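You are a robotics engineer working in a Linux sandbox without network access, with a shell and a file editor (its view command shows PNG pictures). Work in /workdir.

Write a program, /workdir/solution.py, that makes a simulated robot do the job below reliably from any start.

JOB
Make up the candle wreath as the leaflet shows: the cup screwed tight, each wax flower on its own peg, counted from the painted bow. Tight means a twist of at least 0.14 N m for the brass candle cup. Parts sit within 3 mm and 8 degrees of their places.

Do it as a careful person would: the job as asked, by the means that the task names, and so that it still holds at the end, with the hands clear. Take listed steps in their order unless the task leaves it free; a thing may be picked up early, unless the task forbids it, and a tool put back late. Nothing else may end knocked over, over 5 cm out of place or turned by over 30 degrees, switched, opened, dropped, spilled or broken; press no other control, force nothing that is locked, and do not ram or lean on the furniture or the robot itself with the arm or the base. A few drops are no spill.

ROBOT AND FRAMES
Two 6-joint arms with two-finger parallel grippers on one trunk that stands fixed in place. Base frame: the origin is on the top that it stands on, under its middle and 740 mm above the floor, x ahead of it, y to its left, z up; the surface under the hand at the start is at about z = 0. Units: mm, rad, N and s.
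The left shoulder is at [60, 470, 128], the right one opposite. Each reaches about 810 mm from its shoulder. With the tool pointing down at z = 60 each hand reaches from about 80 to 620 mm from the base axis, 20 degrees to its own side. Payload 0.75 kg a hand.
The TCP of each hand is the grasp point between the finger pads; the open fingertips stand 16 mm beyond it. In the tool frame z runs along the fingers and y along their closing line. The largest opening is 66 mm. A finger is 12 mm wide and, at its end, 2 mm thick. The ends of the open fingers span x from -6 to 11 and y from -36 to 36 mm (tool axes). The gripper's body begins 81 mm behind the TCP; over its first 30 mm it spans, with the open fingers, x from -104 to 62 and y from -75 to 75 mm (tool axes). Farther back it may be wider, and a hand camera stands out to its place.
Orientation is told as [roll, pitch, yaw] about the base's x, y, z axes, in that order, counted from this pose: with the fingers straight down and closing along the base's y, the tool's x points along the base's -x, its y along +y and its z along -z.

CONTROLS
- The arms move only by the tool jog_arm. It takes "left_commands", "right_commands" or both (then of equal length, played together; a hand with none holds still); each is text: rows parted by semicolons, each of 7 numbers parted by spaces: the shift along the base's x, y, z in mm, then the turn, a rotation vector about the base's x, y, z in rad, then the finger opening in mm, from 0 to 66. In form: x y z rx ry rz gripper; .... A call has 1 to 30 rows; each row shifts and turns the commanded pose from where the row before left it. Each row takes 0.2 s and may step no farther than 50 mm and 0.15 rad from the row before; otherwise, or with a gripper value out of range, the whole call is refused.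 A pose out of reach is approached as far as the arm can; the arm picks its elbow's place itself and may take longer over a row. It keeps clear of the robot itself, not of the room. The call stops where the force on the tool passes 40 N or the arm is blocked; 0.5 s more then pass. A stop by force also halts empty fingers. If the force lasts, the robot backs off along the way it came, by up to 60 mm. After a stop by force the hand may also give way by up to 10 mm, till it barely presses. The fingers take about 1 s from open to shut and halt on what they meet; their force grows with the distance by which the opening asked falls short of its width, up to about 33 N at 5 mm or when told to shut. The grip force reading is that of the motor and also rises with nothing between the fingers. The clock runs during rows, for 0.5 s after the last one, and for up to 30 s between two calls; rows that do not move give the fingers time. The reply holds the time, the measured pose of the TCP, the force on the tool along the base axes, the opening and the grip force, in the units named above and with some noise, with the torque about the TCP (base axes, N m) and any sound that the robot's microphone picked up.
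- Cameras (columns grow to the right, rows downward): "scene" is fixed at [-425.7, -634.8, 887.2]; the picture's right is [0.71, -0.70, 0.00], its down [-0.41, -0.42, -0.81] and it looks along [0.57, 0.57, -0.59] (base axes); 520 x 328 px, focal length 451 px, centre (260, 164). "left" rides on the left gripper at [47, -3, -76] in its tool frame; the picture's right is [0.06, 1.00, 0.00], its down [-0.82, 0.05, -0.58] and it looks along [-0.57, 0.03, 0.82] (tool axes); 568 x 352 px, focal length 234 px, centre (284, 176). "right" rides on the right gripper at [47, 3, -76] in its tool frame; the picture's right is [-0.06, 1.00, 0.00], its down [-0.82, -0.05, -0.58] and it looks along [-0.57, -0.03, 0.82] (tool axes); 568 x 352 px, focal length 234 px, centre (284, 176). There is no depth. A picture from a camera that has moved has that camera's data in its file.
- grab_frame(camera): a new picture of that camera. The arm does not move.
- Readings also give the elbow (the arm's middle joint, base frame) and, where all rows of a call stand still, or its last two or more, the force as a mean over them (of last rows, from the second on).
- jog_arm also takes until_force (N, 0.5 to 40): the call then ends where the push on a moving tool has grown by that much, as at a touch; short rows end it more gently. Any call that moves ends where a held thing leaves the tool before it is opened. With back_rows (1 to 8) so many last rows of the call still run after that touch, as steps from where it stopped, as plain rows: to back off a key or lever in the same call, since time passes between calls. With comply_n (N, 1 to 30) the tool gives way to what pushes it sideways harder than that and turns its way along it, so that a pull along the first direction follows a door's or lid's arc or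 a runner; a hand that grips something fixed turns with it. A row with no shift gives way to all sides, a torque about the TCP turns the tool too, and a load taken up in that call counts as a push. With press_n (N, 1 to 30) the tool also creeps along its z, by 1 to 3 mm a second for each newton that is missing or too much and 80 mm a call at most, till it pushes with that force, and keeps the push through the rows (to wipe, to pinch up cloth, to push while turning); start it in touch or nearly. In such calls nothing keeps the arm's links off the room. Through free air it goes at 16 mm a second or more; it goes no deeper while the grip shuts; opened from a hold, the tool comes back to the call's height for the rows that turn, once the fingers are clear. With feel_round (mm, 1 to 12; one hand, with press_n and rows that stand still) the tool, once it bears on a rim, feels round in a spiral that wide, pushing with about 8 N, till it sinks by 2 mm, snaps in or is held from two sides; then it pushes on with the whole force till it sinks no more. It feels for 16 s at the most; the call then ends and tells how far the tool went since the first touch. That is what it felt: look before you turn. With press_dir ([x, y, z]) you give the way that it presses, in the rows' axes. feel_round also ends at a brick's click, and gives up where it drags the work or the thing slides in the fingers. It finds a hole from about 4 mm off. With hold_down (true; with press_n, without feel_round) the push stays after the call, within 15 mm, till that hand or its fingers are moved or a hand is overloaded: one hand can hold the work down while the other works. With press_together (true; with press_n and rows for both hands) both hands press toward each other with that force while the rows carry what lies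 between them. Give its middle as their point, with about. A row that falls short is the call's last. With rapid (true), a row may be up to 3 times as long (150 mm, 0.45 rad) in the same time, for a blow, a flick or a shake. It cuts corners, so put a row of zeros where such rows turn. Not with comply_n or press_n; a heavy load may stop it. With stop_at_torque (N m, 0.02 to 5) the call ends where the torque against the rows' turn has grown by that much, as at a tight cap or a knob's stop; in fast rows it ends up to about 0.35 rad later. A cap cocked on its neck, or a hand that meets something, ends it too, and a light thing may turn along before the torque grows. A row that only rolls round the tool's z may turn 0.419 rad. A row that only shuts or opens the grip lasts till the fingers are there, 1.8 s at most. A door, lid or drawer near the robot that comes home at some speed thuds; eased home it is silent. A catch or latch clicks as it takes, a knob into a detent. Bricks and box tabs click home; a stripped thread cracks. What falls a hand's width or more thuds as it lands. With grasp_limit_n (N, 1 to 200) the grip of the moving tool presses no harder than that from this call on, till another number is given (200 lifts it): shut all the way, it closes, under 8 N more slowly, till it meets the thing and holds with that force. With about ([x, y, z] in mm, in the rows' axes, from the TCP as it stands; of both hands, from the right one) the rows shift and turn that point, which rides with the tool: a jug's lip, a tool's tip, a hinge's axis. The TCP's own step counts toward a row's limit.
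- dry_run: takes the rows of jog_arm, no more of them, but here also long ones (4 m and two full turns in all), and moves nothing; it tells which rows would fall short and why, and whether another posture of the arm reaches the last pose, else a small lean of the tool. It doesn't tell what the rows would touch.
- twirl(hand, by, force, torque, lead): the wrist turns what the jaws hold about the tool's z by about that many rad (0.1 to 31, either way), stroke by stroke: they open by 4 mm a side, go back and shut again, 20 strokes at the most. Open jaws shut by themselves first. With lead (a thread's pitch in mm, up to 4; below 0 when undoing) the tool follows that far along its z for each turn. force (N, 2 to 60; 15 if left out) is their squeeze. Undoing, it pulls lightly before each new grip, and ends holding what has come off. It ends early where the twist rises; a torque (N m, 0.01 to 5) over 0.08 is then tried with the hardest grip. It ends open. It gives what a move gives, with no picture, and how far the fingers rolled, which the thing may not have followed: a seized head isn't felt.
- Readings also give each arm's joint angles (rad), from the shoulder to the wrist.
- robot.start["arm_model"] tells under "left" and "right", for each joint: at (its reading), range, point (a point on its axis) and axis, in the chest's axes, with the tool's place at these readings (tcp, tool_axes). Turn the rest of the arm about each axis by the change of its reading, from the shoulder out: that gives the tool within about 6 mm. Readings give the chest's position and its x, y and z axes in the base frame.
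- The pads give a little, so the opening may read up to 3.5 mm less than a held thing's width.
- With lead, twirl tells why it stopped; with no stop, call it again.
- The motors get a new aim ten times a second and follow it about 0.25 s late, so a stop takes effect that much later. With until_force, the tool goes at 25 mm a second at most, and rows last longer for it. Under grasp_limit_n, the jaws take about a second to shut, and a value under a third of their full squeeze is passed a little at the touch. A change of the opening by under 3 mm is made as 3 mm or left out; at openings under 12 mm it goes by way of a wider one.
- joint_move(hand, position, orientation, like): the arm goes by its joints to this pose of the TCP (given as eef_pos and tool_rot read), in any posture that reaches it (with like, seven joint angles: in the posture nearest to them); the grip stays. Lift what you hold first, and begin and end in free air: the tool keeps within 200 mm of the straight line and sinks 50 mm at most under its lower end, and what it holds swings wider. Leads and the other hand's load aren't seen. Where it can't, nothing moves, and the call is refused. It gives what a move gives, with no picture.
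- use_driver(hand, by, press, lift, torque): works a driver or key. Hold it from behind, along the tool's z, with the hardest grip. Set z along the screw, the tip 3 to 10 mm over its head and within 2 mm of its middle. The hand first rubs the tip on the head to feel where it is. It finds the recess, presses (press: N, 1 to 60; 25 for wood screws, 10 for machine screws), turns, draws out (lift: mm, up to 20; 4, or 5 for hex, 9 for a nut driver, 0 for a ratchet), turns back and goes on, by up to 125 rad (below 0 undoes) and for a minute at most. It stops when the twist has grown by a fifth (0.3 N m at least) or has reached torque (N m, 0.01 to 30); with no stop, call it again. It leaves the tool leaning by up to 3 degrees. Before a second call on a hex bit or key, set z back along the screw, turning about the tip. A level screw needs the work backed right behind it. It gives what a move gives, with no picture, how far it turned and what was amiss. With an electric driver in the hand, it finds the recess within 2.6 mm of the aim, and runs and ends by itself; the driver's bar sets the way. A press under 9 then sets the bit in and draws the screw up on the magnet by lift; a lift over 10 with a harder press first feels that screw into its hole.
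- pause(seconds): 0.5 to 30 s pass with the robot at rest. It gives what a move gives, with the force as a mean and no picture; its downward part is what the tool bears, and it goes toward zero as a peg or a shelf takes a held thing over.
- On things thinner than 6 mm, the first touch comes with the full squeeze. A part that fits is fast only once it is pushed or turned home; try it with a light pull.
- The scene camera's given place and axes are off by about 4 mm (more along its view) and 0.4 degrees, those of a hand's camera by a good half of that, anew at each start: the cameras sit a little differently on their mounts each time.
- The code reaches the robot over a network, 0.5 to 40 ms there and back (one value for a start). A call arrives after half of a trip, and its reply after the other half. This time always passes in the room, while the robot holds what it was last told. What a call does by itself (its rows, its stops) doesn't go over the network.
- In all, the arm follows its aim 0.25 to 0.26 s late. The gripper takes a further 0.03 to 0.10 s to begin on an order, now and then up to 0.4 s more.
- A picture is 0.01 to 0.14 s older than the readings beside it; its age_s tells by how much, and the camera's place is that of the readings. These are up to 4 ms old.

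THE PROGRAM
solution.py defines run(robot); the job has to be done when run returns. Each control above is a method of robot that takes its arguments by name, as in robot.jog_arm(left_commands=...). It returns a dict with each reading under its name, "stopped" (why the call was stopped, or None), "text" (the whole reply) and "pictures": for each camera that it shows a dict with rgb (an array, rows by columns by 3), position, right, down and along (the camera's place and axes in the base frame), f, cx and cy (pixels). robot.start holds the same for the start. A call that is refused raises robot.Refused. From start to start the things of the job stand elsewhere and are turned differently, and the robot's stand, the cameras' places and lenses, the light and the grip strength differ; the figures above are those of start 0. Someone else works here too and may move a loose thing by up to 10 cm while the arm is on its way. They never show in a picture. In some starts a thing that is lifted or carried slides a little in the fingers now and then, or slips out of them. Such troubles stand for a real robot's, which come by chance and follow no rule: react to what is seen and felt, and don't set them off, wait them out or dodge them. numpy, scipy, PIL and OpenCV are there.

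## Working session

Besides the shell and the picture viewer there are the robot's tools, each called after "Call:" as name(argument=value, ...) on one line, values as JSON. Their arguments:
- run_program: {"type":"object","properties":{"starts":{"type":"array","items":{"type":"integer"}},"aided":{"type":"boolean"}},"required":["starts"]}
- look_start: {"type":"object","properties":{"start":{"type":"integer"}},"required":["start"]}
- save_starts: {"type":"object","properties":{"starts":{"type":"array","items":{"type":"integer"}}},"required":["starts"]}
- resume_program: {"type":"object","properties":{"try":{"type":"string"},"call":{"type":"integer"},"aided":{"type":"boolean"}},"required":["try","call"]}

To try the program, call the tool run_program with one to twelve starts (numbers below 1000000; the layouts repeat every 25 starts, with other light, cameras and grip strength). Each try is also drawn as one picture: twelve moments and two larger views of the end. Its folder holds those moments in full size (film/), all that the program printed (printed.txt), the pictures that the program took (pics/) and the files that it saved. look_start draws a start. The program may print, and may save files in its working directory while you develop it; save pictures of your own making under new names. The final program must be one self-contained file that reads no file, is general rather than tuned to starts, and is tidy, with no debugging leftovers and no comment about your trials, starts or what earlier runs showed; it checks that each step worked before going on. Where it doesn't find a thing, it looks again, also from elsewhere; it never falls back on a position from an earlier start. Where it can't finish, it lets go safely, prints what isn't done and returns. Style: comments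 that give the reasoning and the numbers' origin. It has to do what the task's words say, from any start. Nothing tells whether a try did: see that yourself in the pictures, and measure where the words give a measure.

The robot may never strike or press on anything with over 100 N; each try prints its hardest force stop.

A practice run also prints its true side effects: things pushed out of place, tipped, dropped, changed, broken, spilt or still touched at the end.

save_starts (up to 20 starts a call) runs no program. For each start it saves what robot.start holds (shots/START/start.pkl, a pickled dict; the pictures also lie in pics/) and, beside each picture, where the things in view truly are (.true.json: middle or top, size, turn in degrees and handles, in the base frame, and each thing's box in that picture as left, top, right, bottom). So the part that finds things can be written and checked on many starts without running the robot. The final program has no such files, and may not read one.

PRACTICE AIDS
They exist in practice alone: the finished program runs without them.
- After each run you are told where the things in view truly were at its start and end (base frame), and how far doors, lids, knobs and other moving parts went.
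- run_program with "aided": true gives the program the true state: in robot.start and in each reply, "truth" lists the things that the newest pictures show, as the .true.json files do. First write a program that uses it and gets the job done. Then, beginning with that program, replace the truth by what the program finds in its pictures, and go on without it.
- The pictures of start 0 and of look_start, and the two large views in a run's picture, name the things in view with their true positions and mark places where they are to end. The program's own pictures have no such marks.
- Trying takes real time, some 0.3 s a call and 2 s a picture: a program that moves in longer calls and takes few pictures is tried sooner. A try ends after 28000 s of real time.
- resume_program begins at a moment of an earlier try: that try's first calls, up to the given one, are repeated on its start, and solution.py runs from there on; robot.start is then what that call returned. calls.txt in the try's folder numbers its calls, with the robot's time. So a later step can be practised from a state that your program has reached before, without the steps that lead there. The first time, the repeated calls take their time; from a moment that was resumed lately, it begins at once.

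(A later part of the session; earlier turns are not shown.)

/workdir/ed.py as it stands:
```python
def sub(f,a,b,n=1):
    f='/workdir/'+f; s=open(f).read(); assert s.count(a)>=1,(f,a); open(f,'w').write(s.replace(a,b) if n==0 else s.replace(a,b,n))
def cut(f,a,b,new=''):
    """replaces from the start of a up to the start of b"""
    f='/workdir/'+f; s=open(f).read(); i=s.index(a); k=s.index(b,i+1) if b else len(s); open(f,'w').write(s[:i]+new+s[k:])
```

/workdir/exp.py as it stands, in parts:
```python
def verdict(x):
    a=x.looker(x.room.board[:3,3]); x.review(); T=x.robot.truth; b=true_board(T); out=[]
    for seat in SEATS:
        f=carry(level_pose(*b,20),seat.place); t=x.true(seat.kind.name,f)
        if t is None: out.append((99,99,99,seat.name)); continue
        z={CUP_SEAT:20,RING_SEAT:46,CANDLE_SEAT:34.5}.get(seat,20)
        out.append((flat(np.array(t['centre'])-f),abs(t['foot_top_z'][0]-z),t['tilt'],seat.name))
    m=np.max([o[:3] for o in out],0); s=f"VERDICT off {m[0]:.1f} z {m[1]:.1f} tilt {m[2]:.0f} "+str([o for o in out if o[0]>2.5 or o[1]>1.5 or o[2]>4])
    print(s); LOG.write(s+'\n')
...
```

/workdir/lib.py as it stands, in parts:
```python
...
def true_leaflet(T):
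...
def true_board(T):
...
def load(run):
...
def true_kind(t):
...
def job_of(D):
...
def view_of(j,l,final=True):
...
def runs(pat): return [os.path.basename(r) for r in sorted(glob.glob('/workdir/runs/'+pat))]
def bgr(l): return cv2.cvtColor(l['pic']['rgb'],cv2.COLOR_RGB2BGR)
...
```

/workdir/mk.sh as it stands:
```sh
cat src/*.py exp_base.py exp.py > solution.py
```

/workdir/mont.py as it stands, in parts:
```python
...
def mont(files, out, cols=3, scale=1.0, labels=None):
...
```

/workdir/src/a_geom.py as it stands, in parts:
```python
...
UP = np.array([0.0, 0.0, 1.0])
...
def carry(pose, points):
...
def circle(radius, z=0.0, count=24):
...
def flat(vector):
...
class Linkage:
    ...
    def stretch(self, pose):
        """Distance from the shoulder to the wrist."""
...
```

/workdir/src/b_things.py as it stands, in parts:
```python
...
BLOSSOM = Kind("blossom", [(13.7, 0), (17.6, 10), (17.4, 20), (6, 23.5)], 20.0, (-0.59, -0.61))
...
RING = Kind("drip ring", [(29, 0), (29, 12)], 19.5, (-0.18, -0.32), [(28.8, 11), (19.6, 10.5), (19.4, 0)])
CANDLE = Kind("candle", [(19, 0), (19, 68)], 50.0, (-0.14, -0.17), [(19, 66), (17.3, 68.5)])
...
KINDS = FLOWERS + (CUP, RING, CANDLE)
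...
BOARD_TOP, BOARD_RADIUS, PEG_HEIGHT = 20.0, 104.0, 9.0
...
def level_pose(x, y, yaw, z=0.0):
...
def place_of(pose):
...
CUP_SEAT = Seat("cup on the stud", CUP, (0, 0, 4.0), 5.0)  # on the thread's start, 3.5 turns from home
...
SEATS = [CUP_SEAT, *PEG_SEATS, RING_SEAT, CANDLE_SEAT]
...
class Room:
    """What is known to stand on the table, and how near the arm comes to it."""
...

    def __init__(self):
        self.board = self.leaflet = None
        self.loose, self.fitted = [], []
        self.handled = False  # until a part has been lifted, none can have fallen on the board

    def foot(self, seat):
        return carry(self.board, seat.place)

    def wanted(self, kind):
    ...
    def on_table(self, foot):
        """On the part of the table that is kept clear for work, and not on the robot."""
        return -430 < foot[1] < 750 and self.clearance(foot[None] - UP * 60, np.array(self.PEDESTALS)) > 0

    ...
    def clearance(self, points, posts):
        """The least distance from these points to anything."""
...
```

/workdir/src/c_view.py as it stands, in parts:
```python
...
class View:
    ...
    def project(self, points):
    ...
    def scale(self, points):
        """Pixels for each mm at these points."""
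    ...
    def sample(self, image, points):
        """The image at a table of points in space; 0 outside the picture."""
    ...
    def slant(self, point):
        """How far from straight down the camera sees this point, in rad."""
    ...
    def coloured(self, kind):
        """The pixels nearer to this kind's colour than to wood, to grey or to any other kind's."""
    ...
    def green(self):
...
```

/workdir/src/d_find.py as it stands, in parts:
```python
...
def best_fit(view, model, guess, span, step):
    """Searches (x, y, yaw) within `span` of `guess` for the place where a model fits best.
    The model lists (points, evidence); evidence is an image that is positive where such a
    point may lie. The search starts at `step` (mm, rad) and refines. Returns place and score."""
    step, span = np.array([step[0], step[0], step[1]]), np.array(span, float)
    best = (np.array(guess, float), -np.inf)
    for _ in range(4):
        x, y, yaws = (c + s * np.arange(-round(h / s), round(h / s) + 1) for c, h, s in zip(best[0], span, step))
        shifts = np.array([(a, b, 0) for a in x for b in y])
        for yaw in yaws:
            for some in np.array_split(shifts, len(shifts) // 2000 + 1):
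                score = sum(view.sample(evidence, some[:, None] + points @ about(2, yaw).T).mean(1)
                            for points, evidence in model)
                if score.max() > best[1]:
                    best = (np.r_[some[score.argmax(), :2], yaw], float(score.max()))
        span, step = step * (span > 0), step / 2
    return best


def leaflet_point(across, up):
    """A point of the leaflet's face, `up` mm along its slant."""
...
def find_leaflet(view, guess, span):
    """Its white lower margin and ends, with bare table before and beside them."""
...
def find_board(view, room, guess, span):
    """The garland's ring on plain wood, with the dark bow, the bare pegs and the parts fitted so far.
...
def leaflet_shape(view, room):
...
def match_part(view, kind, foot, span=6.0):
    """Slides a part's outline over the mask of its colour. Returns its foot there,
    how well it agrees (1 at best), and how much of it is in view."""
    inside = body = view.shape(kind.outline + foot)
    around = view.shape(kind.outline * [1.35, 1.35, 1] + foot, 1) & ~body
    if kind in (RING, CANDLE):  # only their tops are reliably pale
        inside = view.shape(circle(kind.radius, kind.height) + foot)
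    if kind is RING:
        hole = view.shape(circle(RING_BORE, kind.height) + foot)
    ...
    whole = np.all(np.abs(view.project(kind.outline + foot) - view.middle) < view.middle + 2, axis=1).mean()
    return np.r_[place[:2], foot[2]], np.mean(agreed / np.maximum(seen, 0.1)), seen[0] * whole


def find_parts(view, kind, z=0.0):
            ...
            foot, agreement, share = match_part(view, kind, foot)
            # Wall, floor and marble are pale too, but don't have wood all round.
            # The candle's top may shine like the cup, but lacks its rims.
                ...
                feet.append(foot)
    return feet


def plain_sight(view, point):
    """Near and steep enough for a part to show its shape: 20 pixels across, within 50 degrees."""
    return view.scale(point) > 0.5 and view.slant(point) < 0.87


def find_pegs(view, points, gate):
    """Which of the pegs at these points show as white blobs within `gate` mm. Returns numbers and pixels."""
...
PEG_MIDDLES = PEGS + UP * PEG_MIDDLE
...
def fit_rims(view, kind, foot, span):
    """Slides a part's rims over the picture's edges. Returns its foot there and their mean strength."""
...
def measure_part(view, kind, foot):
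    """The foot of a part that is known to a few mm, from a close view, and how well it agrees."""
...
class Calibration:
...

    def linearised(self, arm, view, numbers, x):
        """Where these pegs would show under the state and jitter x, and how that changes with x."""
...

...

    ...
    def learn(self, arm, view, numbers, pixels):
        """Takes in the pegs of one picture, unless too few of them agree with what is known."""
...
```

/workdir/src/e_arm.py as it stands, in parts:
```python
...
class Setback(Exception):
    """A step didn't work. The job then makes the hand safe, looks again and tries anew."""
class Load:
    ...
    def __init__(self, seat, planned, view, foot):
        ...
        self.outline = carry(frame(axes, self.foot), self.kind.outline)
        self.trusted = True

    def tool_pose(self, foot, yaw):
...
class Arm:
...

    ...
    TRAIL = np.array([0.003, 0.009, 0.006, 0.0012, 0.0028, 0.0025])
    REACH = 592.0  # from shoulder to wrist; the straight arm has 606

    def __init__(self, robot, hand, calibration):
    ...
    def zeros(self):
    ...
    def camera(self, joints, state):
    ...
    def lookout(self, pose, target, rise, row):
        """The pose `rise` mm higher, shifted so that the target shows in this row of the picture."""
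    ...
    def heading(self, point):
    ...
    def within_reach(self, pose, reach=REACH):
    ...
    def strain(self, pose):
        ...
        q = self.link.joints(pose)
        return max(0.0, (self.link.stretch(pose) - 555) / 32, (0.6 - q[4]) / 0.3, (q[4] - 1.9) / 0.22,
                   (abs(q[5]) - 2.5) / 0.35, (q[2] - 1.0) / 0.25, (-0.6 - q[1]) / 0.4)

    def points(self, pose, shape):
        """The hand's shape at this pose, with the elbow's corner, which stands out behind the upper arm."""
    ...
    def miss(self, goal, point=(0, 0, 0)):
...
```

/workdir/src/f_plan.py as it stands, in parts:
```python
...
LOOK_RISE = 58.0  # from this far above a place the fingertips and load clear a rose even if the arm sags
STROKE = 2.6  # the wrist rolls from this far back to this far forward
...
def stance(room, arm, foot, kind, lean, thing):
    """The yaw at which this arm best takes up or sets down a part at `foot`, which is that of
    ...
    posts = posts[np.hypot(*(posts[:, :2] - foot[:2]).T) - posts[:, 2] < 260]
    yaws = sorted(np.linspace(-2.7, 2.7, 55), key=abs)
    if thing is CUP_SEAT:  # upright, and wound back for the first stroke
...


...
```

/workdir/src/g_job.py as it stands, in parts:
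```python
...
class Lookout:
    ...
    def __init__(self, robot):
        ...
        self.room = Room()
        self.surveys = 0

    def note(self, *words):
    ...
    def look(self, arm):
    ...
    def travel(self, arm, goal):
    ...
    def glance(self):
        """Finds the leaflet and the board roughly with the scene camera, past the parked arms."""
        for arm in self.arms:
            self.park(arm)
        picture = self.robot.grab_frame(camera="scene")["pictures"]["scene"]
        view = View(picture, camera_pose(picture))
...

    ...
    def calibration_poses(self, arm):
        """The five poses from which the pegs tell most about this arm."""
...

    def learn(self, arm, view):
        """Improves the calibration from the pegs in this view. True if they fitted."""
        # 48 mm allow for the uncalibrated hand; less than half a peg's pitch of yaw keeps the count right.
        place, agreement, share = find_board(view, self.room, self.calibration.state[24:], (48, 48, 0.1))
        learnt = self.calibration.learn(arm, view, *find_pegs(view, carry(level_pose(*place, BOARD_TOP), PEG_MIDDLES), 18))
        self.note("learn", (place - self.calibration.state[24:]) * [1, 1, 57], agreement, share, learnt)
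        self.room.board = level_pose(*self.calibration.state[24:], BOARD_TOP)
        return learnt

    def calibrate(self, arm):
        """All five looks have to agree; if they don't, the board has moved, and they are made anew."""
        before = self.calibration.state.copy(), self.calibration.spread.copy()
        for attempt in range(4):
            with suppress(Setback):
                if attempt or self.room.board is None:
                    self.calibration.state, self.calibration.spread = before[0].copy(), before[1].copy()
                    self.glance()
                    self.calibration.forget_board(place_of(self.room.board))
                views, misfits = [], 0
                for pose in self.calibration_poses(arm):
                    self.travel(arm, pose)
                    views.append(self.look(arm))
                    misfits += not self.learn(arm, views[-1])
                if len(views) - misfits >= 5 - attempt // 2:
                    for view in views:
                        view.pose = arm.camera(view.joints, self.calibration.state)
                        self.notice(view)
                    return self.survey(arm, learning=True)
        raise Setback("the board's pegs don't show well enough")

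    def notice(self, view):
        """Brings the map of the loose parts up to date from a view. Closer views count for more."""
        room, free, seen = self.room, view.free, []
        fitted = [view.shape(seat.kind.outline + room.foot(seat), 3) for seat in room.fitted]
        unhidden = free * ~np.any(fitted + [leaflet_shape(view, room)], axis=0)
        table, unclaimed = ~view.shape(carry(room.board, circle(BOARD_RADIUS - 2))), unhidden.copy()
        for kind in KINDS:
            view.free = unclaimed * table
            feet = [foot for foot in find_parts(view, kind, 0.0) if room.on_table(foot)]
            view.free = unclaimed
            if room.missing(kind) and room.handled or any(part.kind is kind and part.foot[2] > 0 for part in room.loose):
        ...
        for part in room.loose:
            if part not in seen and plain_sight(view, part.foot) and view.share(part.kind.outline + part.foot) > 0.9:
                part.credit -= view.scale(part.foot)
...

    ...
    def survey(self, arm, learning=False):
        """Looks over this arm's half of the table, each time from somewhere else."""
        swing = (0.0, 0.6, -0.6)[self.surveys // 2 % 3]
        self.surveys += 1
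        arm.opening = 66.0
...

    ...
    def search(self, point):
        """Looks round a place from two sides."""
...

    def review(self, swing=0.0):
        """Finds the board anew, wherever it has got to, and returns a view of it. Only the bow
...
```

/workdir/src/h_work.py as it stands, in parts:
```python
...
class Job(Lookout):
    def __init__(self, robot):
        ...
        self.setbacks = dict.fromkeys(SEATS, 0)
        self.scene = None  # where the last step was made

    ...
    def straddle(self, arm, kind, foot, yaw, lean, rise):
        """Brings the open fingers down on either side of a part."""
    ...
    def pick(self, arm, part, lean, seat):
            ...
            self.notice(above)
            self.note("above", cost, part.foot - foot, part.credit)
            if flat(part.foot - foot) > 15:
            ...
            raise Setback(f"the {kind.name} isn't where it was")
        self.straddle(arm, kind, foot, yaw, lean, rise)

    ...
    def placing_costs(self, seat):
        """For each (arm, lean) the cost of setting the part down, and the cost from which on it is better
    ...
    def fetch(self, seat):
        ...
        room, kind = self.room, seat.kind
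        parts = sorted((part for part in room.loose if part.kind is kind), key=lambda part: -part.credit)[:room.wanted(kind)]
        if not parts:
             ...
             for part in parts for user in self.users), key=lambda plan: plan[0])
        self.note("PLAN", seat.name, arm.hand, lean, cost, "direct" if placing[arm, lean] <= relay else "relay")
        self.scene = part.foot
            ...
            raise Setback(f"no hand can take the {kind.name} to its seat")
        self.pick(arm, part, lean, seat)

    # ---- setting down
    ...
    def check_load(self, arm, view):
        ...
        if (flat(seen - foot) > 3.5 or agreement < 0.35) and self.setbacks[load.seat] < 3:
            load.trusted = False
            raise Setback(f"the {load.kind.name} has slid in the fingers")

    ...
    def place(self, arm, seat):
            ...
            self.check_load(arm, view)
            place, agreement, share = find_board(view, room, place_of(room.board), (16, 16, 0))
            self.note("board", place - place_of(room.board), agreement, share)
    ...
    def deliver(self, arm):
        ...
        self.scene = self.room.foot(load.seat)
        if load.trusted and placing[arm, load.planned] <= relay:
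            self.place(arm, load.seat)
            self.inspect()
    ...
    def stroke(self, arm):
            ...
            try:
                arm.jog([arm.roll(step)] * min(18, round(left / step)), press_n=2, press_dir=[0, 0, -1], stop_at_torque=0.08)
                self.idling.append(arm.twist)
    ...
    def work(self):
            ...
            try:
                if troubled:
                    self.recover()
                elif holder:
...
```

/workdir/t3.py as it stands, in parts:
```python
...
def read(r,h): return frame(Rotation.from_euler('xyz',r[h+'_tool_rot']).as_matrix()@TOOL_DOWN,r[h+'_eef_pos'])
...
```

View /workdir/v/a.png

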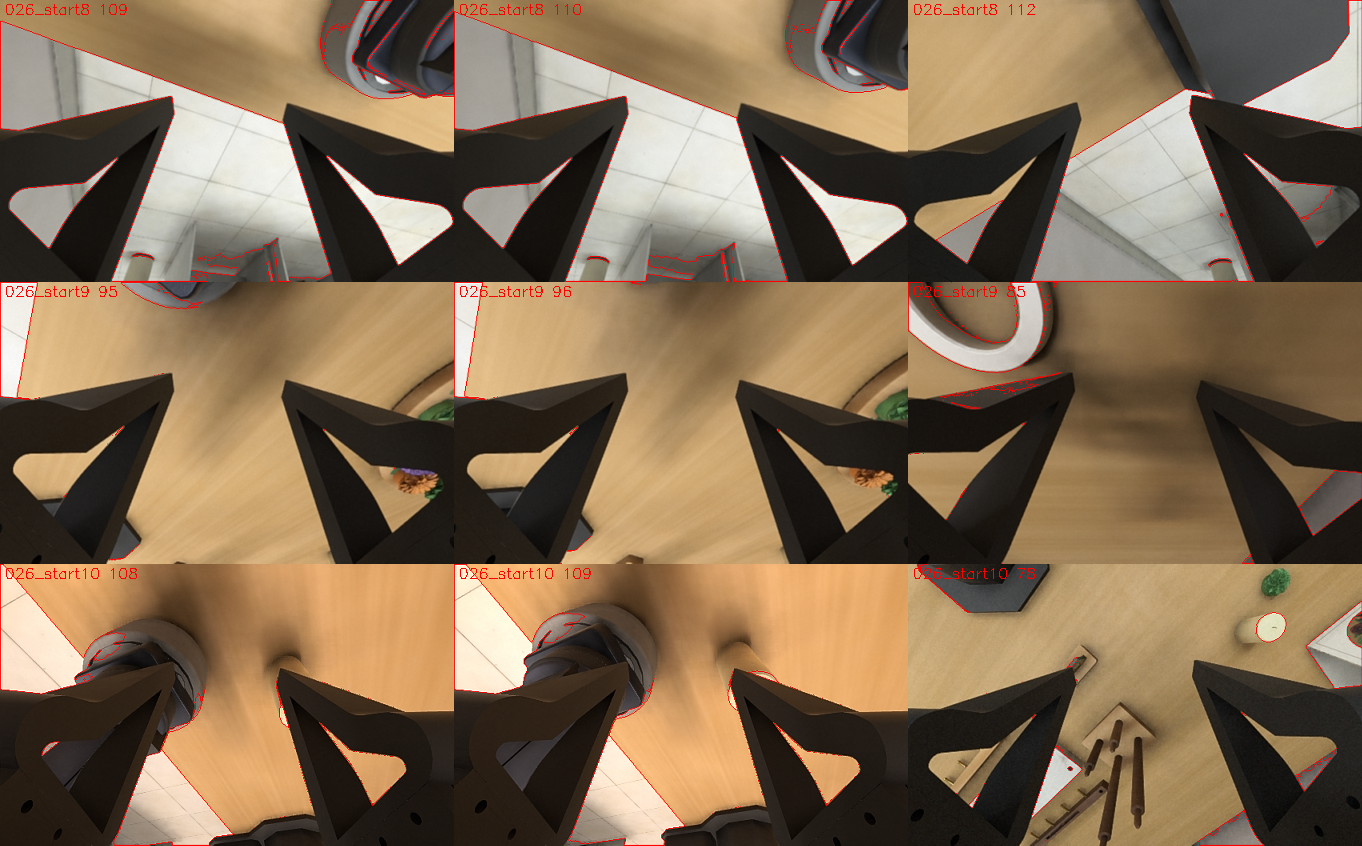

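```bash
cd /workdir && python3 - <<'E'
from ed import *
f='src/b_things.py'
sub(f,"return -430 < foot[1] < 750 and","return foot[0] > -15 and -430 < foot[1] < 750 and")
sub(f,'''        self.handled = False''','''        self.swing = 0.0  # the hand's preferred yaw; it changes so that an approach that failed isn't just repeated
        self.handled = False''')
f='src/d_find.py'
sub(f,"seen[0] * whole","min(seen[0], seen[1] + 0.1) * whole")
cut(f,"            # Wall, floor and marble","    return feet",'''            if share > 0.6 and agreement > (0.8 if kind in (RING, CANDLE) else 0.6) and (not kind.rims or turned(view, kind, foot)):
                feet.append(foot)
''')
sub(f,"def plain_sight(",'''def turned(view, kind, foot):
    """Floor, wall and marble are pale too, and the candle's top may shine like the cup. A turned
    part stands on wood or garland, and has its rims; the candle's two are the faintest."""
    ground = circle(kind.radius + 14) + foot
    wood = view.sample((view.wood() | view.green()) * view.free, ground[None]).mean()
    return wood > 0.5 * view.share(ground) and fit_rims(view, kind, foot, 6.0)[1] > (0.65 if kind is CANDLE else 1.0)


def plain_sight(''')
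cut(f,"    def __init__(self):\n        self.state = np.zeros(27)","    def linearised",'''    def __init__(self):
        self.begin(np.zeros(3))

    def begin(self, place):
        self.state = np.r_[np.zeros(24), place]
        self.spread = np.diag(np.r_[self.ARM, self.ARM, self.BOARD] ** 2)

''')
f='src/e_arm.py'
sub(f,"REACH = 592.0","REACH = 600.0")
sub(f,"(self.link.stretch(pose) - 555) / 32","(self.link.stretch(pose) - 555) / 43")
sub(f,"        self.trusted = True\n","        self.tries = 3  # at its seat, before it is put aside and taken up anew\n")
f='src/f_plan.py'
cut(f,"    yaws = sorted(np.linspace","    return best\n\n\ndef free_spot",'''    yaws = sorted(np.linspace(-2.7, 2.7, 55), key=lambda yaw: abs(yaw - room.swing))
    if thing is CUP_SEAT:  # upright, and wound back for the first stroke
        yaws = [STROKE] if lean == 0 else []
    best = (np.inf, 0.0)
    for yaw in yaws:
        cost = 0.2 * abs(yaw - room.swing) + 8 * lean**2
        if cost >= best[0]:
            break
        pose = tool_pose(foot + UP * kind.grip, arm.heading(foot) + yaw, lean)
        looks = [arm.lookout(pose, foot, rise, row) for rise, row in ((LOOK_RISE, 35), (90, 85))]
        strain = max(arm.strain(pose), min(arm.strain(looks[0]), arm.strain(arm.within_reach(looks[0]))) - 0.2)
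        if strain < 1 and (cost := cost + 4 * strain**2) < best[0]:
            room_left = min(room.clearance(arm.points(each, shape), posts) for each in [pose] + looks)
            best = min(best, (cost + max(0.0, 8 - room_left) ** 2 / 4, arm.heading(foot) + yaw))
''')
sub(f,"min(arm.strain(looks[0]), arm.strain(arm.within_reach(looks[0]))) - 0.2","arm.strain(looks[0]) - 0.3")
f='src/g_job.py'
cut(f,"    def learn(self, arm, view):","    def notice(",'''    def learn(self, arm, view):
        """Improves the calibration from the pegs in this view. True if they fitted."""
        # 48 mm allow for the uncalibrated hand; less than half a peg's pitch of yaw keeps the count right.
        place, agreement, share = find_board(view, self.room, self.calibration.state[24:], (48, 48, 0.1))
        learnt = self.calibration.learn(arm, view, *find_pegs(view, carry(level_pose(*place, BOARD_TOP), PEG_MIDDLES), 18))
        self.note("learn", (place - self.calibration.state[24:]) * [1, 1, 57], agreement, share, learnt)
        self.room.board = level_pose(*self.calibration.state[24:], BOARD_TOP)
        return learnt

    def calibrate(self, arm, excused):
        """True if all but `excused` of five looks agree. One that shows too few pegs agrees if the garland does."""
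        views, odd = [], []
        for pose in self.calibration_poses(arm):
            self.travel(arm, pose)
            views.append(self.look(arm))
            if not self.learn(arm, views[-1]):
                odd.append(views[-1])
        for view in views:
            view.pose = arm.camera(view.joints, self.calibration.state)
        fits = [find_board(view, self.room, self.calibration.state[24:], (24, 24, 0)) for view in odd]
        if len(odd) > 1 + excused or sum(agreement < 0.5 or flat(place - self.calibration.state[24:]) > 7
                                         for place, agreement, _ in fits) > excused:
            return False
        for view in views:
            self.notice(view)
        self.survey(arm, learning=True)
        return True

    def prepare(self):
        """Both arms are measured against the one board, so if that is moved meanwhile, all is done anew."""
        for attempt in range(6):
            with suppress(Setback):
                self.room.loose = []
                self.calibration.begin(np.zeros(3))
                self.glance()
                self.calibration.begin(place_of(self.room.board))
                if all(self.calibrate(arm, attempt // 2) for arm in self.arms):
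                    return self.hunt(KINDS)
        raise Setback("the board's pegs don't show well enough")

''')
sub(f,"    def review(self, swing=0.0):",'''    def hunt(self, kinds):
        """Looks for what is missing of these kinds. Before the leaflet a pale part shows only from right above."""
        for across in (-110, 110):
            if any(map(self.room.missing, kinds)):
                self.search(carry(self.room.leaflet, (-50, across, 0)))
        for arm in sorted(self.arms, key=lambda arm: arm.parked):
            if any(map(self.room.missing, kinds)):
                self.survey(arm)

    def review(self, swing=0.0):''')
sub(f,"swing = (0.0, 0.6, -0.6)[self.surveys // 2 % 3]\n        self.surveys += 1","swing = (0.0, 0.6, -0.6)[self.surveys[arm] % 3]\n        self.surveys[arm] += 1")
sub(f,"self.surveys = 0","self.surveys = dict.fromkeys(self.arms, 0)")
f='src/h_work.py'
cut(f,"            self.note(\"above\"","        self.straddle(arm, kind, foot, yaw, lean, rise)",'''            seen, agreement = measure_part(above, kind, part.foot)
            self.note("above", cost, part.foot - foot, part.credit, agreement)
            if flat(part.foot - foot) > 15 or agreement < 0.5:
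                raise Setback(f"the {kind.name} isn't where it was")
        foot = seen
''')
cut(f,"        parts = sorted((part for part in room.loose","        self.note(\"PLAN\"",'''        if not any(part.kind is kind for part in room.loose):
            self.hunt([kind])
        parts = sorted((part for part in room.loose if part.kind is kind), key=lambda part: -part.credit)[:room.wanted(kind)]
        if not parts:
            raise Setback(f"no {kind.name} is in sight")
        placing, relay = self.placing_costs(seat)
        cost, part, (arm, lean) = min(((stance(room, user[0], part.foot, kind, user[1], part)[0] + min(placing[user], relay)
                                        + 2 * self.failed.count((seat, user)), part, user)
                                       for part in parts for user in self.users), key=lambda plan: plan[0])
''')
sub(f,'''        self.pick(arm, part, lean, seat)
''','''        self.failed.append((seat, (arm, lean)))
        self.pick(arm, part, lean, seat)
        self.failed.pop()
''')
sub(f,'''        self.scene = None  # where''','''        self.failed = []  # the (seat, (arm, lean)) with which a part couldn't be taken up
        self.scene = None  # where''')
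sub(f,"load.trusted = False","load.tries = 0",0)
sub(f,"        if load.trusted and placing[arm, load.planned] <= relay:\n","        if load.tries and placing[arm, load.planned] <= relay:\n            load.tries -= 1\n")
sub(f,"(16, 16, 0))","(24, 24, 0))")
sub(f,"press_n=2, press_dir","press_n=4, press_dir")
sub(f,'''        for arm in self.arms:
            self.calibrate(arm)
''','''        self.prepare()
''')
sub(f,'''            try:
                if troubled:''','''            self.room.swing = (0.0, 0.0, 1.2, -1.2)[self.setbacks[seat] % 4]
            try:
                if troubled:''')
sub('exp.py',"str([o for o in out if o[0]>2.5 or o[1]>1.5 or o[2]>4])","str([o[3] for o in out if o[0]>2.5 or o[1]>1.5 or o[2]>4][:3])")
E
cat > t40.py <<'E'
from lib import *
from collections import Counter
import multiprocessing as mp
def one(run):
    D=load(run); j=job_of(D); hit=Counter(); miss=Counter(); out=[]
    known={}
    for i,l in enumerate(D['log']):
        if l['hand']=='scene' or i<4 or not l['truth']: continue
        if any(w in l['tag'] for w in ('slide','held','beside','regrip')): continue
        j.room=Room(); j.room.board=l['board']; j.room.leaflet=l['leaflet']; j.room.fitted=[SEATS[k] for k in l['fitted']]; j.room.handled=i>25
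        v=view_of(j,l); j.notice(v)
        T=[(true_kind(t),np.r_[t['centre'][:2],t['foot_top_z'][0]]) for t in l['truth'] if true_kind(t)]
        for p in j.room.loose:
            if not any(k is p.kind and flat(f-p.foot)<26 and abs(f[2]-p.foot[2])<12 for k,f in T): out.append(f'  FALSE {run} {i} {p.kind.name} {p.foot.round()}')
        lf=leaflet_shape(v,j.room); v.free=v.free*~lf
        for k,f in T:
            if f[2]<2 and plain_sight(v,f) and v.share(k.outline*[1.3,1.3,1]+f)>0.95:
                ok=any(p.kind is k and flat(f-p.foot)<26 for p in j.room.loose); hit[k.name]+=ok; miss[k.name]+=not ok
                if not ok: out.append(f'  miss {run} {i} {k.name} sc {v.scale(f):.2f} sl {v.slant(f):.2f}')
    return hit,miss,out
if __name__=='__main__':
    cv2.setNumThreads(1)
    R=mp.Pool(2).map(one,runs(sys.argv[1]),1)
    print(sum((r[0] for r in R),Counter()),'\n',sum((r[1] for r in R),Counter()))
    open('/tmp/t40.txt','w').write('\n'.join(o for r in R for o in r[2]))
E
time python3 t40.py '026*'; grep -c FALSE /tmp/t40.txt; grep FALSE /tmp/t40.txt | head -30; grep miss /tmp/t40.txt | head -30
```

```text
Counter({'succulent': 106, 'rose': 60, 'peony': 51, 'blossom': 43, 'cup': 31, 'daisy': 26, 'candle': 23, 'drip ring': 16}) 
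 Counter({'succulent': 4, 'drip ring': 2, 'blossom': 1, 'cup': 1, 'peony': 1})
2
  FALSE 026_start12 46 candle [308. 215.   0.]
  FALSE 026_start8 63 candle [412. 391.   0.]
  miss 026_start10 6 blossom sc 0.51 sl 0.85
  miss 026_start10 58 succulent sc 0.61 sl 0.86
  miss 026_start10 70 succulent sc 0.61 sl 0.86
  miss 026_start10 85 succulent sc 0.61 sl 0.86
  miss 026_start11 37 cup sc 0.80 sl 0.23
  miss 026_start12 52 drip ring sc 0.62 sl 0.87
  miss 026_start12 60 drip ring sc 0.63 sl 0.87
  miss 026_start13 10 succulent sc 1.01 sl 0.79
  miss 026_start9 46 peony sc 0.61 sl 0.86
real	0m32.907s
user	0m59.901s
sys	0m2.104s
```

```bash
cd /workdir && python3 - <<'E'
from ed import *
sub('src/d_find.py','def plain_sight(view, point):','def plain_sight(view, point, slant=0.87):')
sub('src/d_find.py','view.slant(point) < 0.87','view.slant(point) < slant')
sub('src/g_job.py','plain_sight(view, part.foot) and','plain_sight(view, part.foot, 0.75) and')
E
sh mk.sh && python3 -c "import solution"
```

```text
(no output)
```

Call:
run_program(starts=[8,11,12,13,18], aided=true)

```text
start 8: the program ran to its end; ended at 1563 s after 1083 calls; force stops 0; side effects: none; picture: runs/027_start8/film.png
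truly, at the start (base frame, mm): wreath board middle [310.0, 110.0, 15.0], turned -90.0 degrees; wreath rose middle [377.0, 488.0, 20.0], turned 87.0 degrees; wreath succulent middle [277.0, -57.0, 15.0], turned -109.0 degrees; wreath peony middle [456.0, -141.0, 16.0], turned 179.0 degrees; wreath daisy middle [215.0, 303.0, 10.0], turned 32.0 degrees; wreath succulent middle [68.0, 122.0, 15.0], turned 127.0 degrees; wreath rose middle [180.0, -256.0, 20.0], turned 87.0 degrees; wreath blossom middle [340.0, 283.0, 12.0], turned -129.0 degrees; wreath succulent middle [187.0, -195.0, 15.0], turned -106.0 degrees; wreath peony middle [165.0, -2.0, 16.0], turned 89.0 degrees; pillar candle middle [451.0, 67.0, 39.0], turned 83.0 degrees; china drip ring middle [461.0, 458.0, 6.0], turned 83.0 degrees; brass candle cup middle [365.0, -80.0, 13.0], turned 99.0 degrees; candle wreath leaflet middle [593.0, 135.0, 133.0], turned -90.0 degrees; tall upright middle [415.0, -487.0, 107.0], turned -90.0 degrees; short upright middle [365.0, -487.0, 65.0], turned -90.0 degrees
truly, at the end (base frame, mm): wreath board middle [311.0, 109.0, 15.0], turned -90.0 degrees; wreath rose middle [250.0, 62.0, 40.0], turned 19.0 degrees; wreath succulent middle [388.0, 109.0, 35.0], turned -113.0 degrees; wreath peony middle [250.0, 157.0, 36.0], turned 142.0 degrees; wreath daisy middle [373.0, 64.0, 30.0], turned -38.0 degrees; wreath succulent middle [289.0, 35.0, 35.0], turned -174.0 degrees; wreath rose middle [374.0, 153.0, 40.0], turned 144.0 degrees; wreath blossom middle [336.0, 182.0, 32.0], turned -143.0 degrees; wreath succulent middle [289.0, 183.0, 35.0], turned -49.0 degrees; wreath peony middle [335.0, 36.0, 36.0], turned 109.0 degrees; pillar candle middle [451.0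, 67.0, 39.0], turned 83.0 degrees; china drip ring middle [311.0, 109.0, 52.0], turned 30.0 degrees; brass candle cup middle [311.0, 109.0, 33.0], turned -82.0 degrees; tall upright middle [415.0, -487.0, 107.0], turned -90.0 degrees; short upright middle [365.0, -487.0, 65.0], turned -90.0 degrees; tall upright middle [415.0, -543.0, 107.0], turned -90.0 degrees
candle in the cup: no candle is in sight
candle in the cup: no candle is in sight
candle in the cup: no candle is in sight
candle in the cup: no candle is in sight
candle in the cup: no candle is in sight
candle in the cup: no candle is in sight
candle in the cup: no candle is in sight
candle in the cup: no candle is in sight
VERDICT off 146.2 z 34.5 tilt 0 ['candle in the cup']
Not done: candle in the cup

start 11: the program ran to its end; ended at 874 s after 688 calls; force stops 0; side effects: none; picture: runs/027_start11/film.png
truly, at the start (base frame, mm): wreath board middle [416.0, 21.0, 15.0], turned 4.0 degrees; wreath rose middle [238.0, 200.0, 20.0], turned -153.0 degrees; wreath succulent middle [115.0, -99.0, 15.0], turned -85.0 degrees; wreath peony middle [201.0, 19.0, 16.0], turned -140.0 degrees; wreath daisy middle [303.0, 263.0, 10.0], turned -97.0 degrees; wreath succulent middle [385.0, 304.0, 15.0], turned -74.0 degrees; wreath rose middle [458.0, -262.0, 20.0], turned -172.0 degrees; wreath blossom middle [130.0, 208.0, 12.0], turned 88.0 degrees; wreath succulent middle [489.0, -147.0, 15.0], turned -173.0 degrees; wreath peony middle [372.0, 175.0, 16.0], turned 8.0 degrees; pillar candle middle [260.0, -206.0, 39.0], turned 20.0 degrees; china drip ring middle [548.0, 347.0, 6.0], turned 49.0 degrees; brass candle cup middle [386.0, -163.0, 13.0], turned 123.0 degrees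; candle wreath leaflet middle [645.0, 53.0, 133.0], turned -90.0 degrees; tall upright middle [465.0, -537.0, 107.0], turned -90.0 degrees; short upright middle [415.0, -537.0, 65.0], turned -90.0 degrees
truly, at the end (base frame, mm): wreath board middle [419.0, 20.0, 15.0], turned 2.0 degrees; wreath rose middle [372.0, 80.0, 40.0], turned -67.0 degrees; wreath succulent middle [494.0, 1.0, 35.0], turned -47.0 degrees; wreath peony middle [491.0, 47.0, 36.0], turned -123.0 degrees; wreath daisy middle [461.0, 84.0, 30.0], turned -101.0 degrees; wreath succulent middle [416.0, 96.0, 35.0], turned -59.0 degrees; wreath rose middle [468.0, -39.0, 40.0], turned -151.0 degrees; wreath blossom middle [345.0, 42.0, 32.0], turned -157.0 degrees; wreath succulent middle [346.0, -5.0, 35.0], turned -149.0 degrees; wreath peony middle [374.0, -43.0, 36.0], turned 5.0 degrees; pillar candle middle [419.0, 20.0, 73.0], turned 22.0 degrees; china drip ring middle [420.0, 19.0, 52.0], turned 159.0 degrees; brass candle cup middle [419.0, 20.0, 33.0], turned -16.0 degrees; tall upright middle [465.0, -537.0, 107.0], turned -90.0 degrees; short upright middle [415.0, -537.0, 65.0], turned -90.0 degrees; header sign middle [290.0, -550.0, 31.0], turned -90.0 degrees
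VERDICT off 1.4 z 0.5 tilt 0 []
The wreath is made up.

start 12: the program ran to its end; ended at 1325 s after 972 calls; force stops 0; side effects: none; picture: runs/027_start12/film.png
truly, at the start (base frame, mm): wreath board middle [329.0, 12.0, 15.0], turned -95.0 degrees; wreath rose middle [123.0, -6.0, 20.0], turned -55.0 degrees; wreath succulent middle [150.0, -216.0, 15.0], turned 18.0 degrees; wreath peony middle [456.0, -370.0, 16.0], turned 168.0 degrees; wreath daisy middle [293.0, 371.0, 10.0], turned 12.0 degrees; wreath succulent middle [140.0, 88.0, 15.0], turned -76.0 degrees; wreath rose middle [416.0, -293.0, 20.0], turned -176.0 degrees; wreath blossom middle [143.0, 314.0, 12.0], turned 52.0 degrees; wreath succulent middle [272.0, -165.0, 15.0], turned -81.0 degrees; wreath peony middle [365.0, 378.0, 16.0], turned -79.0 degrees; pillar candle middle [296.0, -258.0, 39.0], turned 75.0 degrees; china drip ring middle [313.0, 253.0, 6.0], turned -53.0 degrees; brass candle cup middle [442.0, -199.0, 13.0], turned -18.0 degrees; tall upright middle [415.0, -587.0, 107.0], turned -90.0 degrees; short upright middle [365.0, -587.0, 65.0], turned -90.0 degrees; tall upright middle [415.0, -643.0, 107.0], turned -90.0 degrees
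truly, at the end (base frame, mm): wreath board middle [327.0, 9.0, 15.0], turned -93.0 degrees; wreath rose middle [391.0, 50.0, 40.0], turned -22.0 degrees; wreath succulent middle [301.0, -63.0, 35.0], turned -65.0 degrees; wreath peony middle [348.0, -64.0, 36.0], turned -149.0 degrees; wreath daisy middle [386.0, -39.0, 30.0], turned 126.0 degrees; wreath succulent middle [403.0, 5.0, 35.0], turned 162.0 degrees; wreath rose middle [264.0, -34.0, 40.0], turned -135.0 degrees; wreath blossom middle [356.0, 80.0, 32.0], turned 4.0 degrees; wreath succulent middle [309.0, 84.0, 35.0], turned -121.0 degrees; wreath peony middle [269.0, 60.0, 36.0], turned -124.0 degrees; pillar candle middle [327.0, 10.0, 73.0], turned 94.0 degrees; china drip ring middle [326.0, 9.0, 52.0], turned 14.0 degrees; brass candle cup middle [327.0, 9.0, 33.0], turned 139.0 degrees; short upright middle [365.0, -587.0, 65.0], turned -90.0 degrees; tall upright middle [415.0, -643.0, 107.0], turned -90.0 degrees; header sign middle [240.0, -600.0, 31.0], turned -90.0 degrees
blossom on peg 7: stopped in row 6 (left hand): the held thing left the tool; the commanded pose is now the measured one
succulent on peg 2: the succulent isn't where it was
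succulent on peg 8: the succulent didn't go down onto its seat
blossom on peg 7: no blossom is in sight
blossom on peg 7: no blossom is in sight
VERDICT off 1.3 z 0.5 tilt 0 []
The wreath is made up.

start 13: the program ran to its end; ended at 958 s after 715 calls; force stops 0; side effects: none; picture: runs/027_start13/film.png
truly, at the start (base frame, mm): wreath board middle [357.0, 23.0, 15.0], turned -9.0 degrees; wreath rose middle [273.0, 348.0, 20.0], turned -110.0 degrees; wreath succulent middle [146.0, -12.0, 15.0], turned 40.0 degrees; wreath peony middle [472.0, -335.0, 16.0], turned -78.0 degrees; wreath daisy middle [186.0, 133.0, 10.0], turned 157.0 degrees; wreath succulent middle [305.0, 269.0, 15.0], turned -104.0 degrees; wreath rose middle [376.0, -264.0, 20.0], turned -94.0 degrees; wreath blossom middle [439.0, 258.0, 12.0], turned -150.0 degrees; wreath succulent middle [158.0, -185.0, 15.0], turned -2.0 degrees; wreath peony middle [373.0, 364.0, 16.0], turned 111.0 degrees; pillar candle middle [274.0, -310.0, 39.0], turned -25.0 degrees; china drip ring middle [136.0, 263.0, 6.0], turned -51.0 degrees; brass candle cup middle [217.0, -150.0, 13.0], turned 94.0 degrees; candle wreath leaflet middle [601.0, 2.0, 133.0], turned -89.0 degrees; tall upright middle [415.0, -587.0, 107.0], turned -90.0 degrees
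truly, at the end (base frame, mm): wreath board middle [286.0, -4.0, 15.0], turned -9.0 degrees; wreath rose middle [251.0, 65.0, 40.0], turned -64.0 degrees; wreath succulent middle [297.0, 72.0, 35.0], turned 20.0 degrees; wreath peony middle [230.0, -57.0, 36.0], turned -14.0 degrees; wreath daisy middle [340.0, 51.0, 30.0], turned 171.0 degrees; wreath succulent middle [210.0, -14.0, 35.0], turned -137.0 degrees; wreath rose middle [324.0, -71.0, 40.0], turned -71.0 degrees; wreath blossom middle [217.0, 32.0, 32.0], turned 162.0 degrees; wreath succulent middle [356.0, -37.0, 35.0], turned 34.0 degrees; wreath peony middle [362.0, 10.0, 36.0], turned 71.0 degrees; pillar candle middle [286.0, -3.0, 73.0], turned -61.0 degrees; china drip ring middle [285.0, -3.0, 52.0], turned 45.0 degrees; brass candle cup middle [286.0, -4.0, 33.0], turned -108.0 degrees; tall upright middle [415.0, -587.0, 107.0], turned -90.0 degrees; short upright middle [365.0, -587.0, 65.0], turned -90.0 degrees; tall upright middle [415.0, -643.0, 107.0], turned -90.0 degrees
VERDICT off 1.4 z 0.5 tilt 0 []
The wreath is made up.

start 18: the program ran to its end; ended at 968 s after 726 calls; force stops 0; side effects: none; picture: runs/027_start18/film.png
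truly, at the start (base frame, mm): wreath board middle [310.0, -46.0, 15.0], turned 8.0 degrees; wreath rose middle [334.0, 297.0, 20.0], turned -5.0 degrees; wreath succulent middle [234.0, -229.0, 15.0], turned 44.0 degrees; wreath peony middle [138.0, -194.0, 16.0], turned -128.0 degrees; wreath daisy middle [474.0, 318.0, 10.0], turned -4.0 degrees; wreath rose middle [354.0, -229.0, 20.0], turned 94.0 degrees; wreath blossom middle [105.0, 281.0, 12.0], turned 126.0 degrees; wreath succulent middle [234.0, -406.0, 15.0], turned -144.0 degrees; wreath peony middle [395.0, 127.0, 16.0], turned 16.0 degrees; pillar candle middle [133.0, 30.0, 39.0], turned 53.0 degrees; china drip ring middle [301.0, 165.0, 6.0], turned -106.0 degrees; brass candle cup middle [148.0, -347.0, 13.0], turned -130.0 degrees; tall upright middle [415.0, -587.0, 107.0], turned -90.0 degrees; candle wreath leaflet middle [580.0, 8.0, 133.0], turned -95.0 degrees; short upright middle [365.0, -587.0, 65.0], turned -90.0 degrees; tall upright middle [415.0, -643.0, 107.0], turned -90.0 degrees
truly, at the end (base frame, mm): wreath board middle [309.0, -42.0, 15.0], turned 6.0 degrees; wreath rose middle [259.0, 15.0, 40.0], turned 18.0 degrees; wreath succulent middle [385.0, -57.0, 35.0], turned 99.0 degrees; wreath peony middle [380.0, -10.0, 36.0], turned -148.0 degrees; wreath daisy middle [348.0, 24.0, 30.0], turned -42.0 degrees; wreath succulent middle [302.0, 34.0, 35.0], turned -36.0 degrees; wreath rose middle [363.0, -98.0, 40.0], turned 104.0 degrees; wreath blossom middle [234.0, -25.0, 32.0], turned -102.0 degrees; wreath succulent middle [238.0, -72.0, 35.0], turned -99.0 degrees; wreath peony middle [268.0, -108.0, 36.0], turned -104.0 degrees; pillar candle middle [310.0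, -43.0, 73.0], turned 31.0 degrees; china drip ring middle [310.0, -44.0, 52.0], turned 98.0 degrees; brass candle cup middle [309.0, -42.0, 33.0], turned -62.0 degrees; tall upright middle [415.0, -587.0, 107.0], turned -90.0 degrees; short upright middle [365.0, -587.0, 65.0], turned -90.0 degrees; tall upright middle [415.0, -643.0, 107.0], turned -90.0 degrees
VERDICT off 2.2 z 0.5 tilt 0 []
The wreath is made up.
```

```bash
cd /workdir && cat > t41.py <<'E'
from lib import *
I=[];N=[]
def crops(run,name,lo,hi,kind,n):
    D=load(run); j=job_of(D); c=0; last=None
    for i,l in enumerate(D['log'][lo:hi],lo):
        t=[t for t in l['truth'] or [] if t['name'].endswith(name)]
        if not t or l['hand']=='scene': continue
        t=t[0]; f=np.r_[t['centre'][:2],0]; v=view_of(j,l,False)
        if not plain_sight(v,f) or v.share(kind.outline+f)<0.8: continue
        room=Room(); room.leaflet=l['leaflet']; lf=leaflet_shape(v,room)
        u=v.project(f+UP*kind.face*.7).astype(int); im=bgr(l).copy()
        cs,_=cv2.findContours(np.uint8(lf),cv2.RETR_LIST,cv2.CHAIN_APPROX_NONE); cv2.drawContours(im,cs,-1,(255,0,0),1)
        im=np.pad(im,((55,55),(55,55),(0,0)))[u[1]:u[1]+110,u[0]:u[0]+110]
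        m=np.pad(np.uint8(v.coloured(kind))*255,55)[u[1]:u[1]+110,u[0]:u[0]+110]
        v.free=v.free*~lf
        p,a,s=match_part(v,kind,f,16.); p,a,s=match_part(v,kind,p); st=fit_rims(v,kind,p,6.)[1] if kind.rims else t['tilt']
        I.append(np.hstack([im,cv2.cvtColor(m,cv2.COLOR_GRAY2BGR)])); N.append(f'{i} a{a:.2f} s{s:.2f} {st:.2f}')
        c+=1
        if c>=n: break
crops('027_start8','candle',0,130,CANDLE,12)
print(os.popen("grep -E 'blossom' runs/027_start12/log.txt | grep -v inspect | cut -c1-90").read())
D=load('027_start12'); last=None
for i,l in enumerate(D['log']):
    t=[t for t in l['truth'] or [] if t['name'].endswith('blossom')]
    if t and (t[0]['centre'],t[0]['tilt'])!=last: last=t[0]['centre'],t[0]['tilt']; print(i,last,end='; ')
crops('027_start12','blossom',58,150,BLOSSOM,12)
mont(I,'v/a.png',6,1,labels=N)
E
python3 t41.py
```

```text
  41   83.2 v17 map [('cup', array([ 436., -200.]), 1.2), ('rose', array([118.,  -9.]), 1.
 357  512.3 v52 PLAN blossom on peg 7 left -0.45 3.74 direct
 682  931.8 v91 SETBACK no blossom is in sight
 802 1104.3 v114 SETBACK no blossom is in sight
 822 1148.3 v122 PLAN blossom on peg 7 left -0.30 1.88 direct

0 ([143.0, 314.0, 12.0], 0); 57 ([137.0, 296.0, 12.0], 0); 126 ([138.0, 296.0, 12.0], 0); 127 ([299.0, 87.0, 90.0], 0); 128 ([356.0, 80.0, 32.0], 0); 
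```

View /workdir/v/a.png

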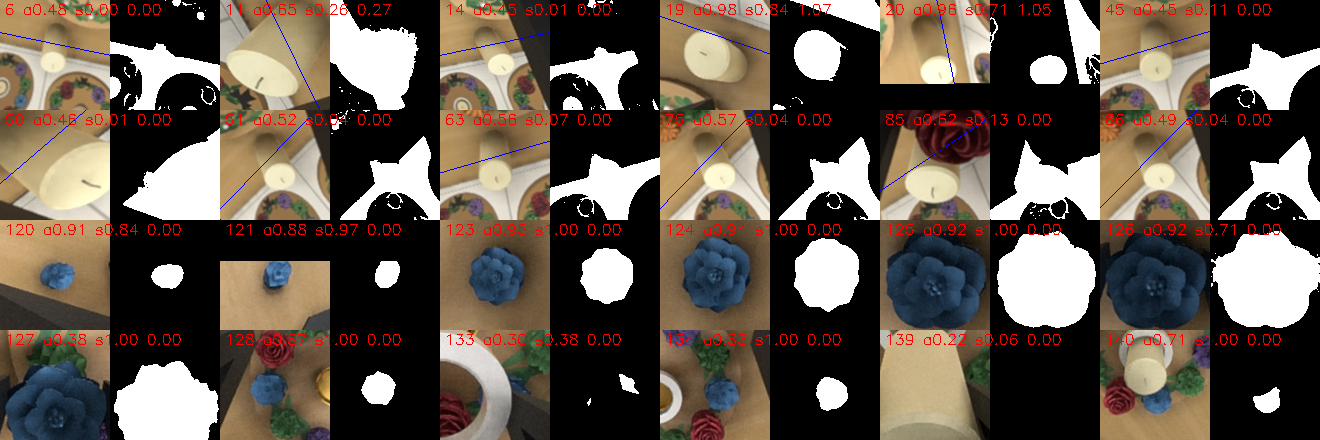

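```bash
cd /workdir && cat > t42.py <<'E'
from lib import *
for run in runs('02[67]*'):
    D=load(run); j=job_of(D); L=D['log']
    tl=[true_leaflet(l['truth']) for l in L[:30] if true_leaflet(l['truth']) is not None][0]; tb=true_board(L[0]['truth'])
    off=np.r_[D['state'][24:26]-tb[:2],0]; want=place_of(tl)+off
    g=[l for l in L if l['leaflet'] is not None][0]['leaflet']; R=[]
    for i,l in enumerate(L[:18]):
        if l['hand']=='scene' or 'learn' not in l['tag']: continue
        l['state']=D['state']; v=view_of(j,l)
        p,s=find_leaflet(v,place_of(g),(48,48,0.1)); R.append((s,*((p-want)*[1,1,57])))
    R=np.array(sorted(R,reverse=True))
    print(run,'scene err',((place_of(g)-want)*[1,1,57]).round(),' best',*[f'{r[0]:.2f}:{r[1:].round()}' for r in R[:4]])
E
python3 t42.py
```

```text
Traceback (most recent call last):
  File "/workdir/t42.py", line 10, in <module>
    p,s=find_leaflet(v,place_of(g),(48,48,0.1)); R.append((s,*((p-want)*[1,1,57])))
                                                                ~^~~~~
ValueError: operands could not be broadcast together with shapes (4,4) (3,) 
```

```bash
cd /workdir && sed -i 's/R.append((s,\*((p-want)/R.append((s,*((place_of(p)-want)/' t42.py && python3 t42.py
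```

```text
026_start10 scene err [-0.  2. -0.]  best 0.81:[ 2. -6. -1.] 0.65:[ 1.  0. -2.] 0.63:[ 2. -7. -1.] 0.62:[ 3.  7. -3.]
026_start11 scene err [ 8. -4.  0.]  best 0.71:[-2.  4.  0.] 0.70:[ 4. -4.  0.] 0.66:[  2. -10.   1.] 0.63:[5. 8. 1.]
026_start12 scene err [-4. -4. -1.]  best 0.81:[ 1. -4.  1.] 0.68:[ 4. -4.  0.] 0.57:[5. 9. 0.] 0.53:[ 5. 16.  0.]
026_start13 scene err [ 8.  2. -0.]  best 0.63:[11. 18.  1.] 0.61:[ 0.  4. -2.] 0.60:[-1.  1. -0.] 0.59:[11.  2.  2.]
026_start8 scene err [-21.  -1.   1.]  best 0.75:[1. 1. 1.] 0.61:[-1. 10. -1.] 0.54:[ 1. -8.  1.] 0.50:[ 1. -3. -1.]
026_start9 scene err [-5. -1. -0.]  best 0.75:[ 4. -6. -0.] 0.71:[-1.  3. -0.] 0.69:[-1. -1. -1.] 0.57:[ 2.  5. -1.]
027_start11 scene err [ 8. -4.  0.]  best 0.71:[-1.  6. -0.] 0.70:[ 4. -4.  0.] 0.66:[ 1. -6.  0.] 0.63:[3. 5. 1.]
027_start12 scene err [-4. -4. -1.]  best 0.81:[ 2. -4.  1.] 0.67:[ 4. -5.  0.] 0.56:[2. 6. 0.] 0.54:[ 4. 11. -0.]
027_start13 scene err [83. 24. -0.]  best 0.68:[70. 21.  0.] 0.65:[73. -8.  3.] 0.61:[71. 30. -1.] 0.54:[74. 63. -3.]
027_start18 scene err [-4. -3. -0.]  best 0.77:[ 0. -5. -1.] 0.71:[ 4.  7. -0.] 0.65:[ 0.  3. -1.] 0.62:[ 2. -7. -1.]
027_start8 scene err [-20.  -1.   1.]  best 0.78:[ 1. 10. -1.] 0.60:[ 2. -5.  2.] 0.55:[ 1. -8.  1.] 0.50:[ 1. -5. -0.]
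```

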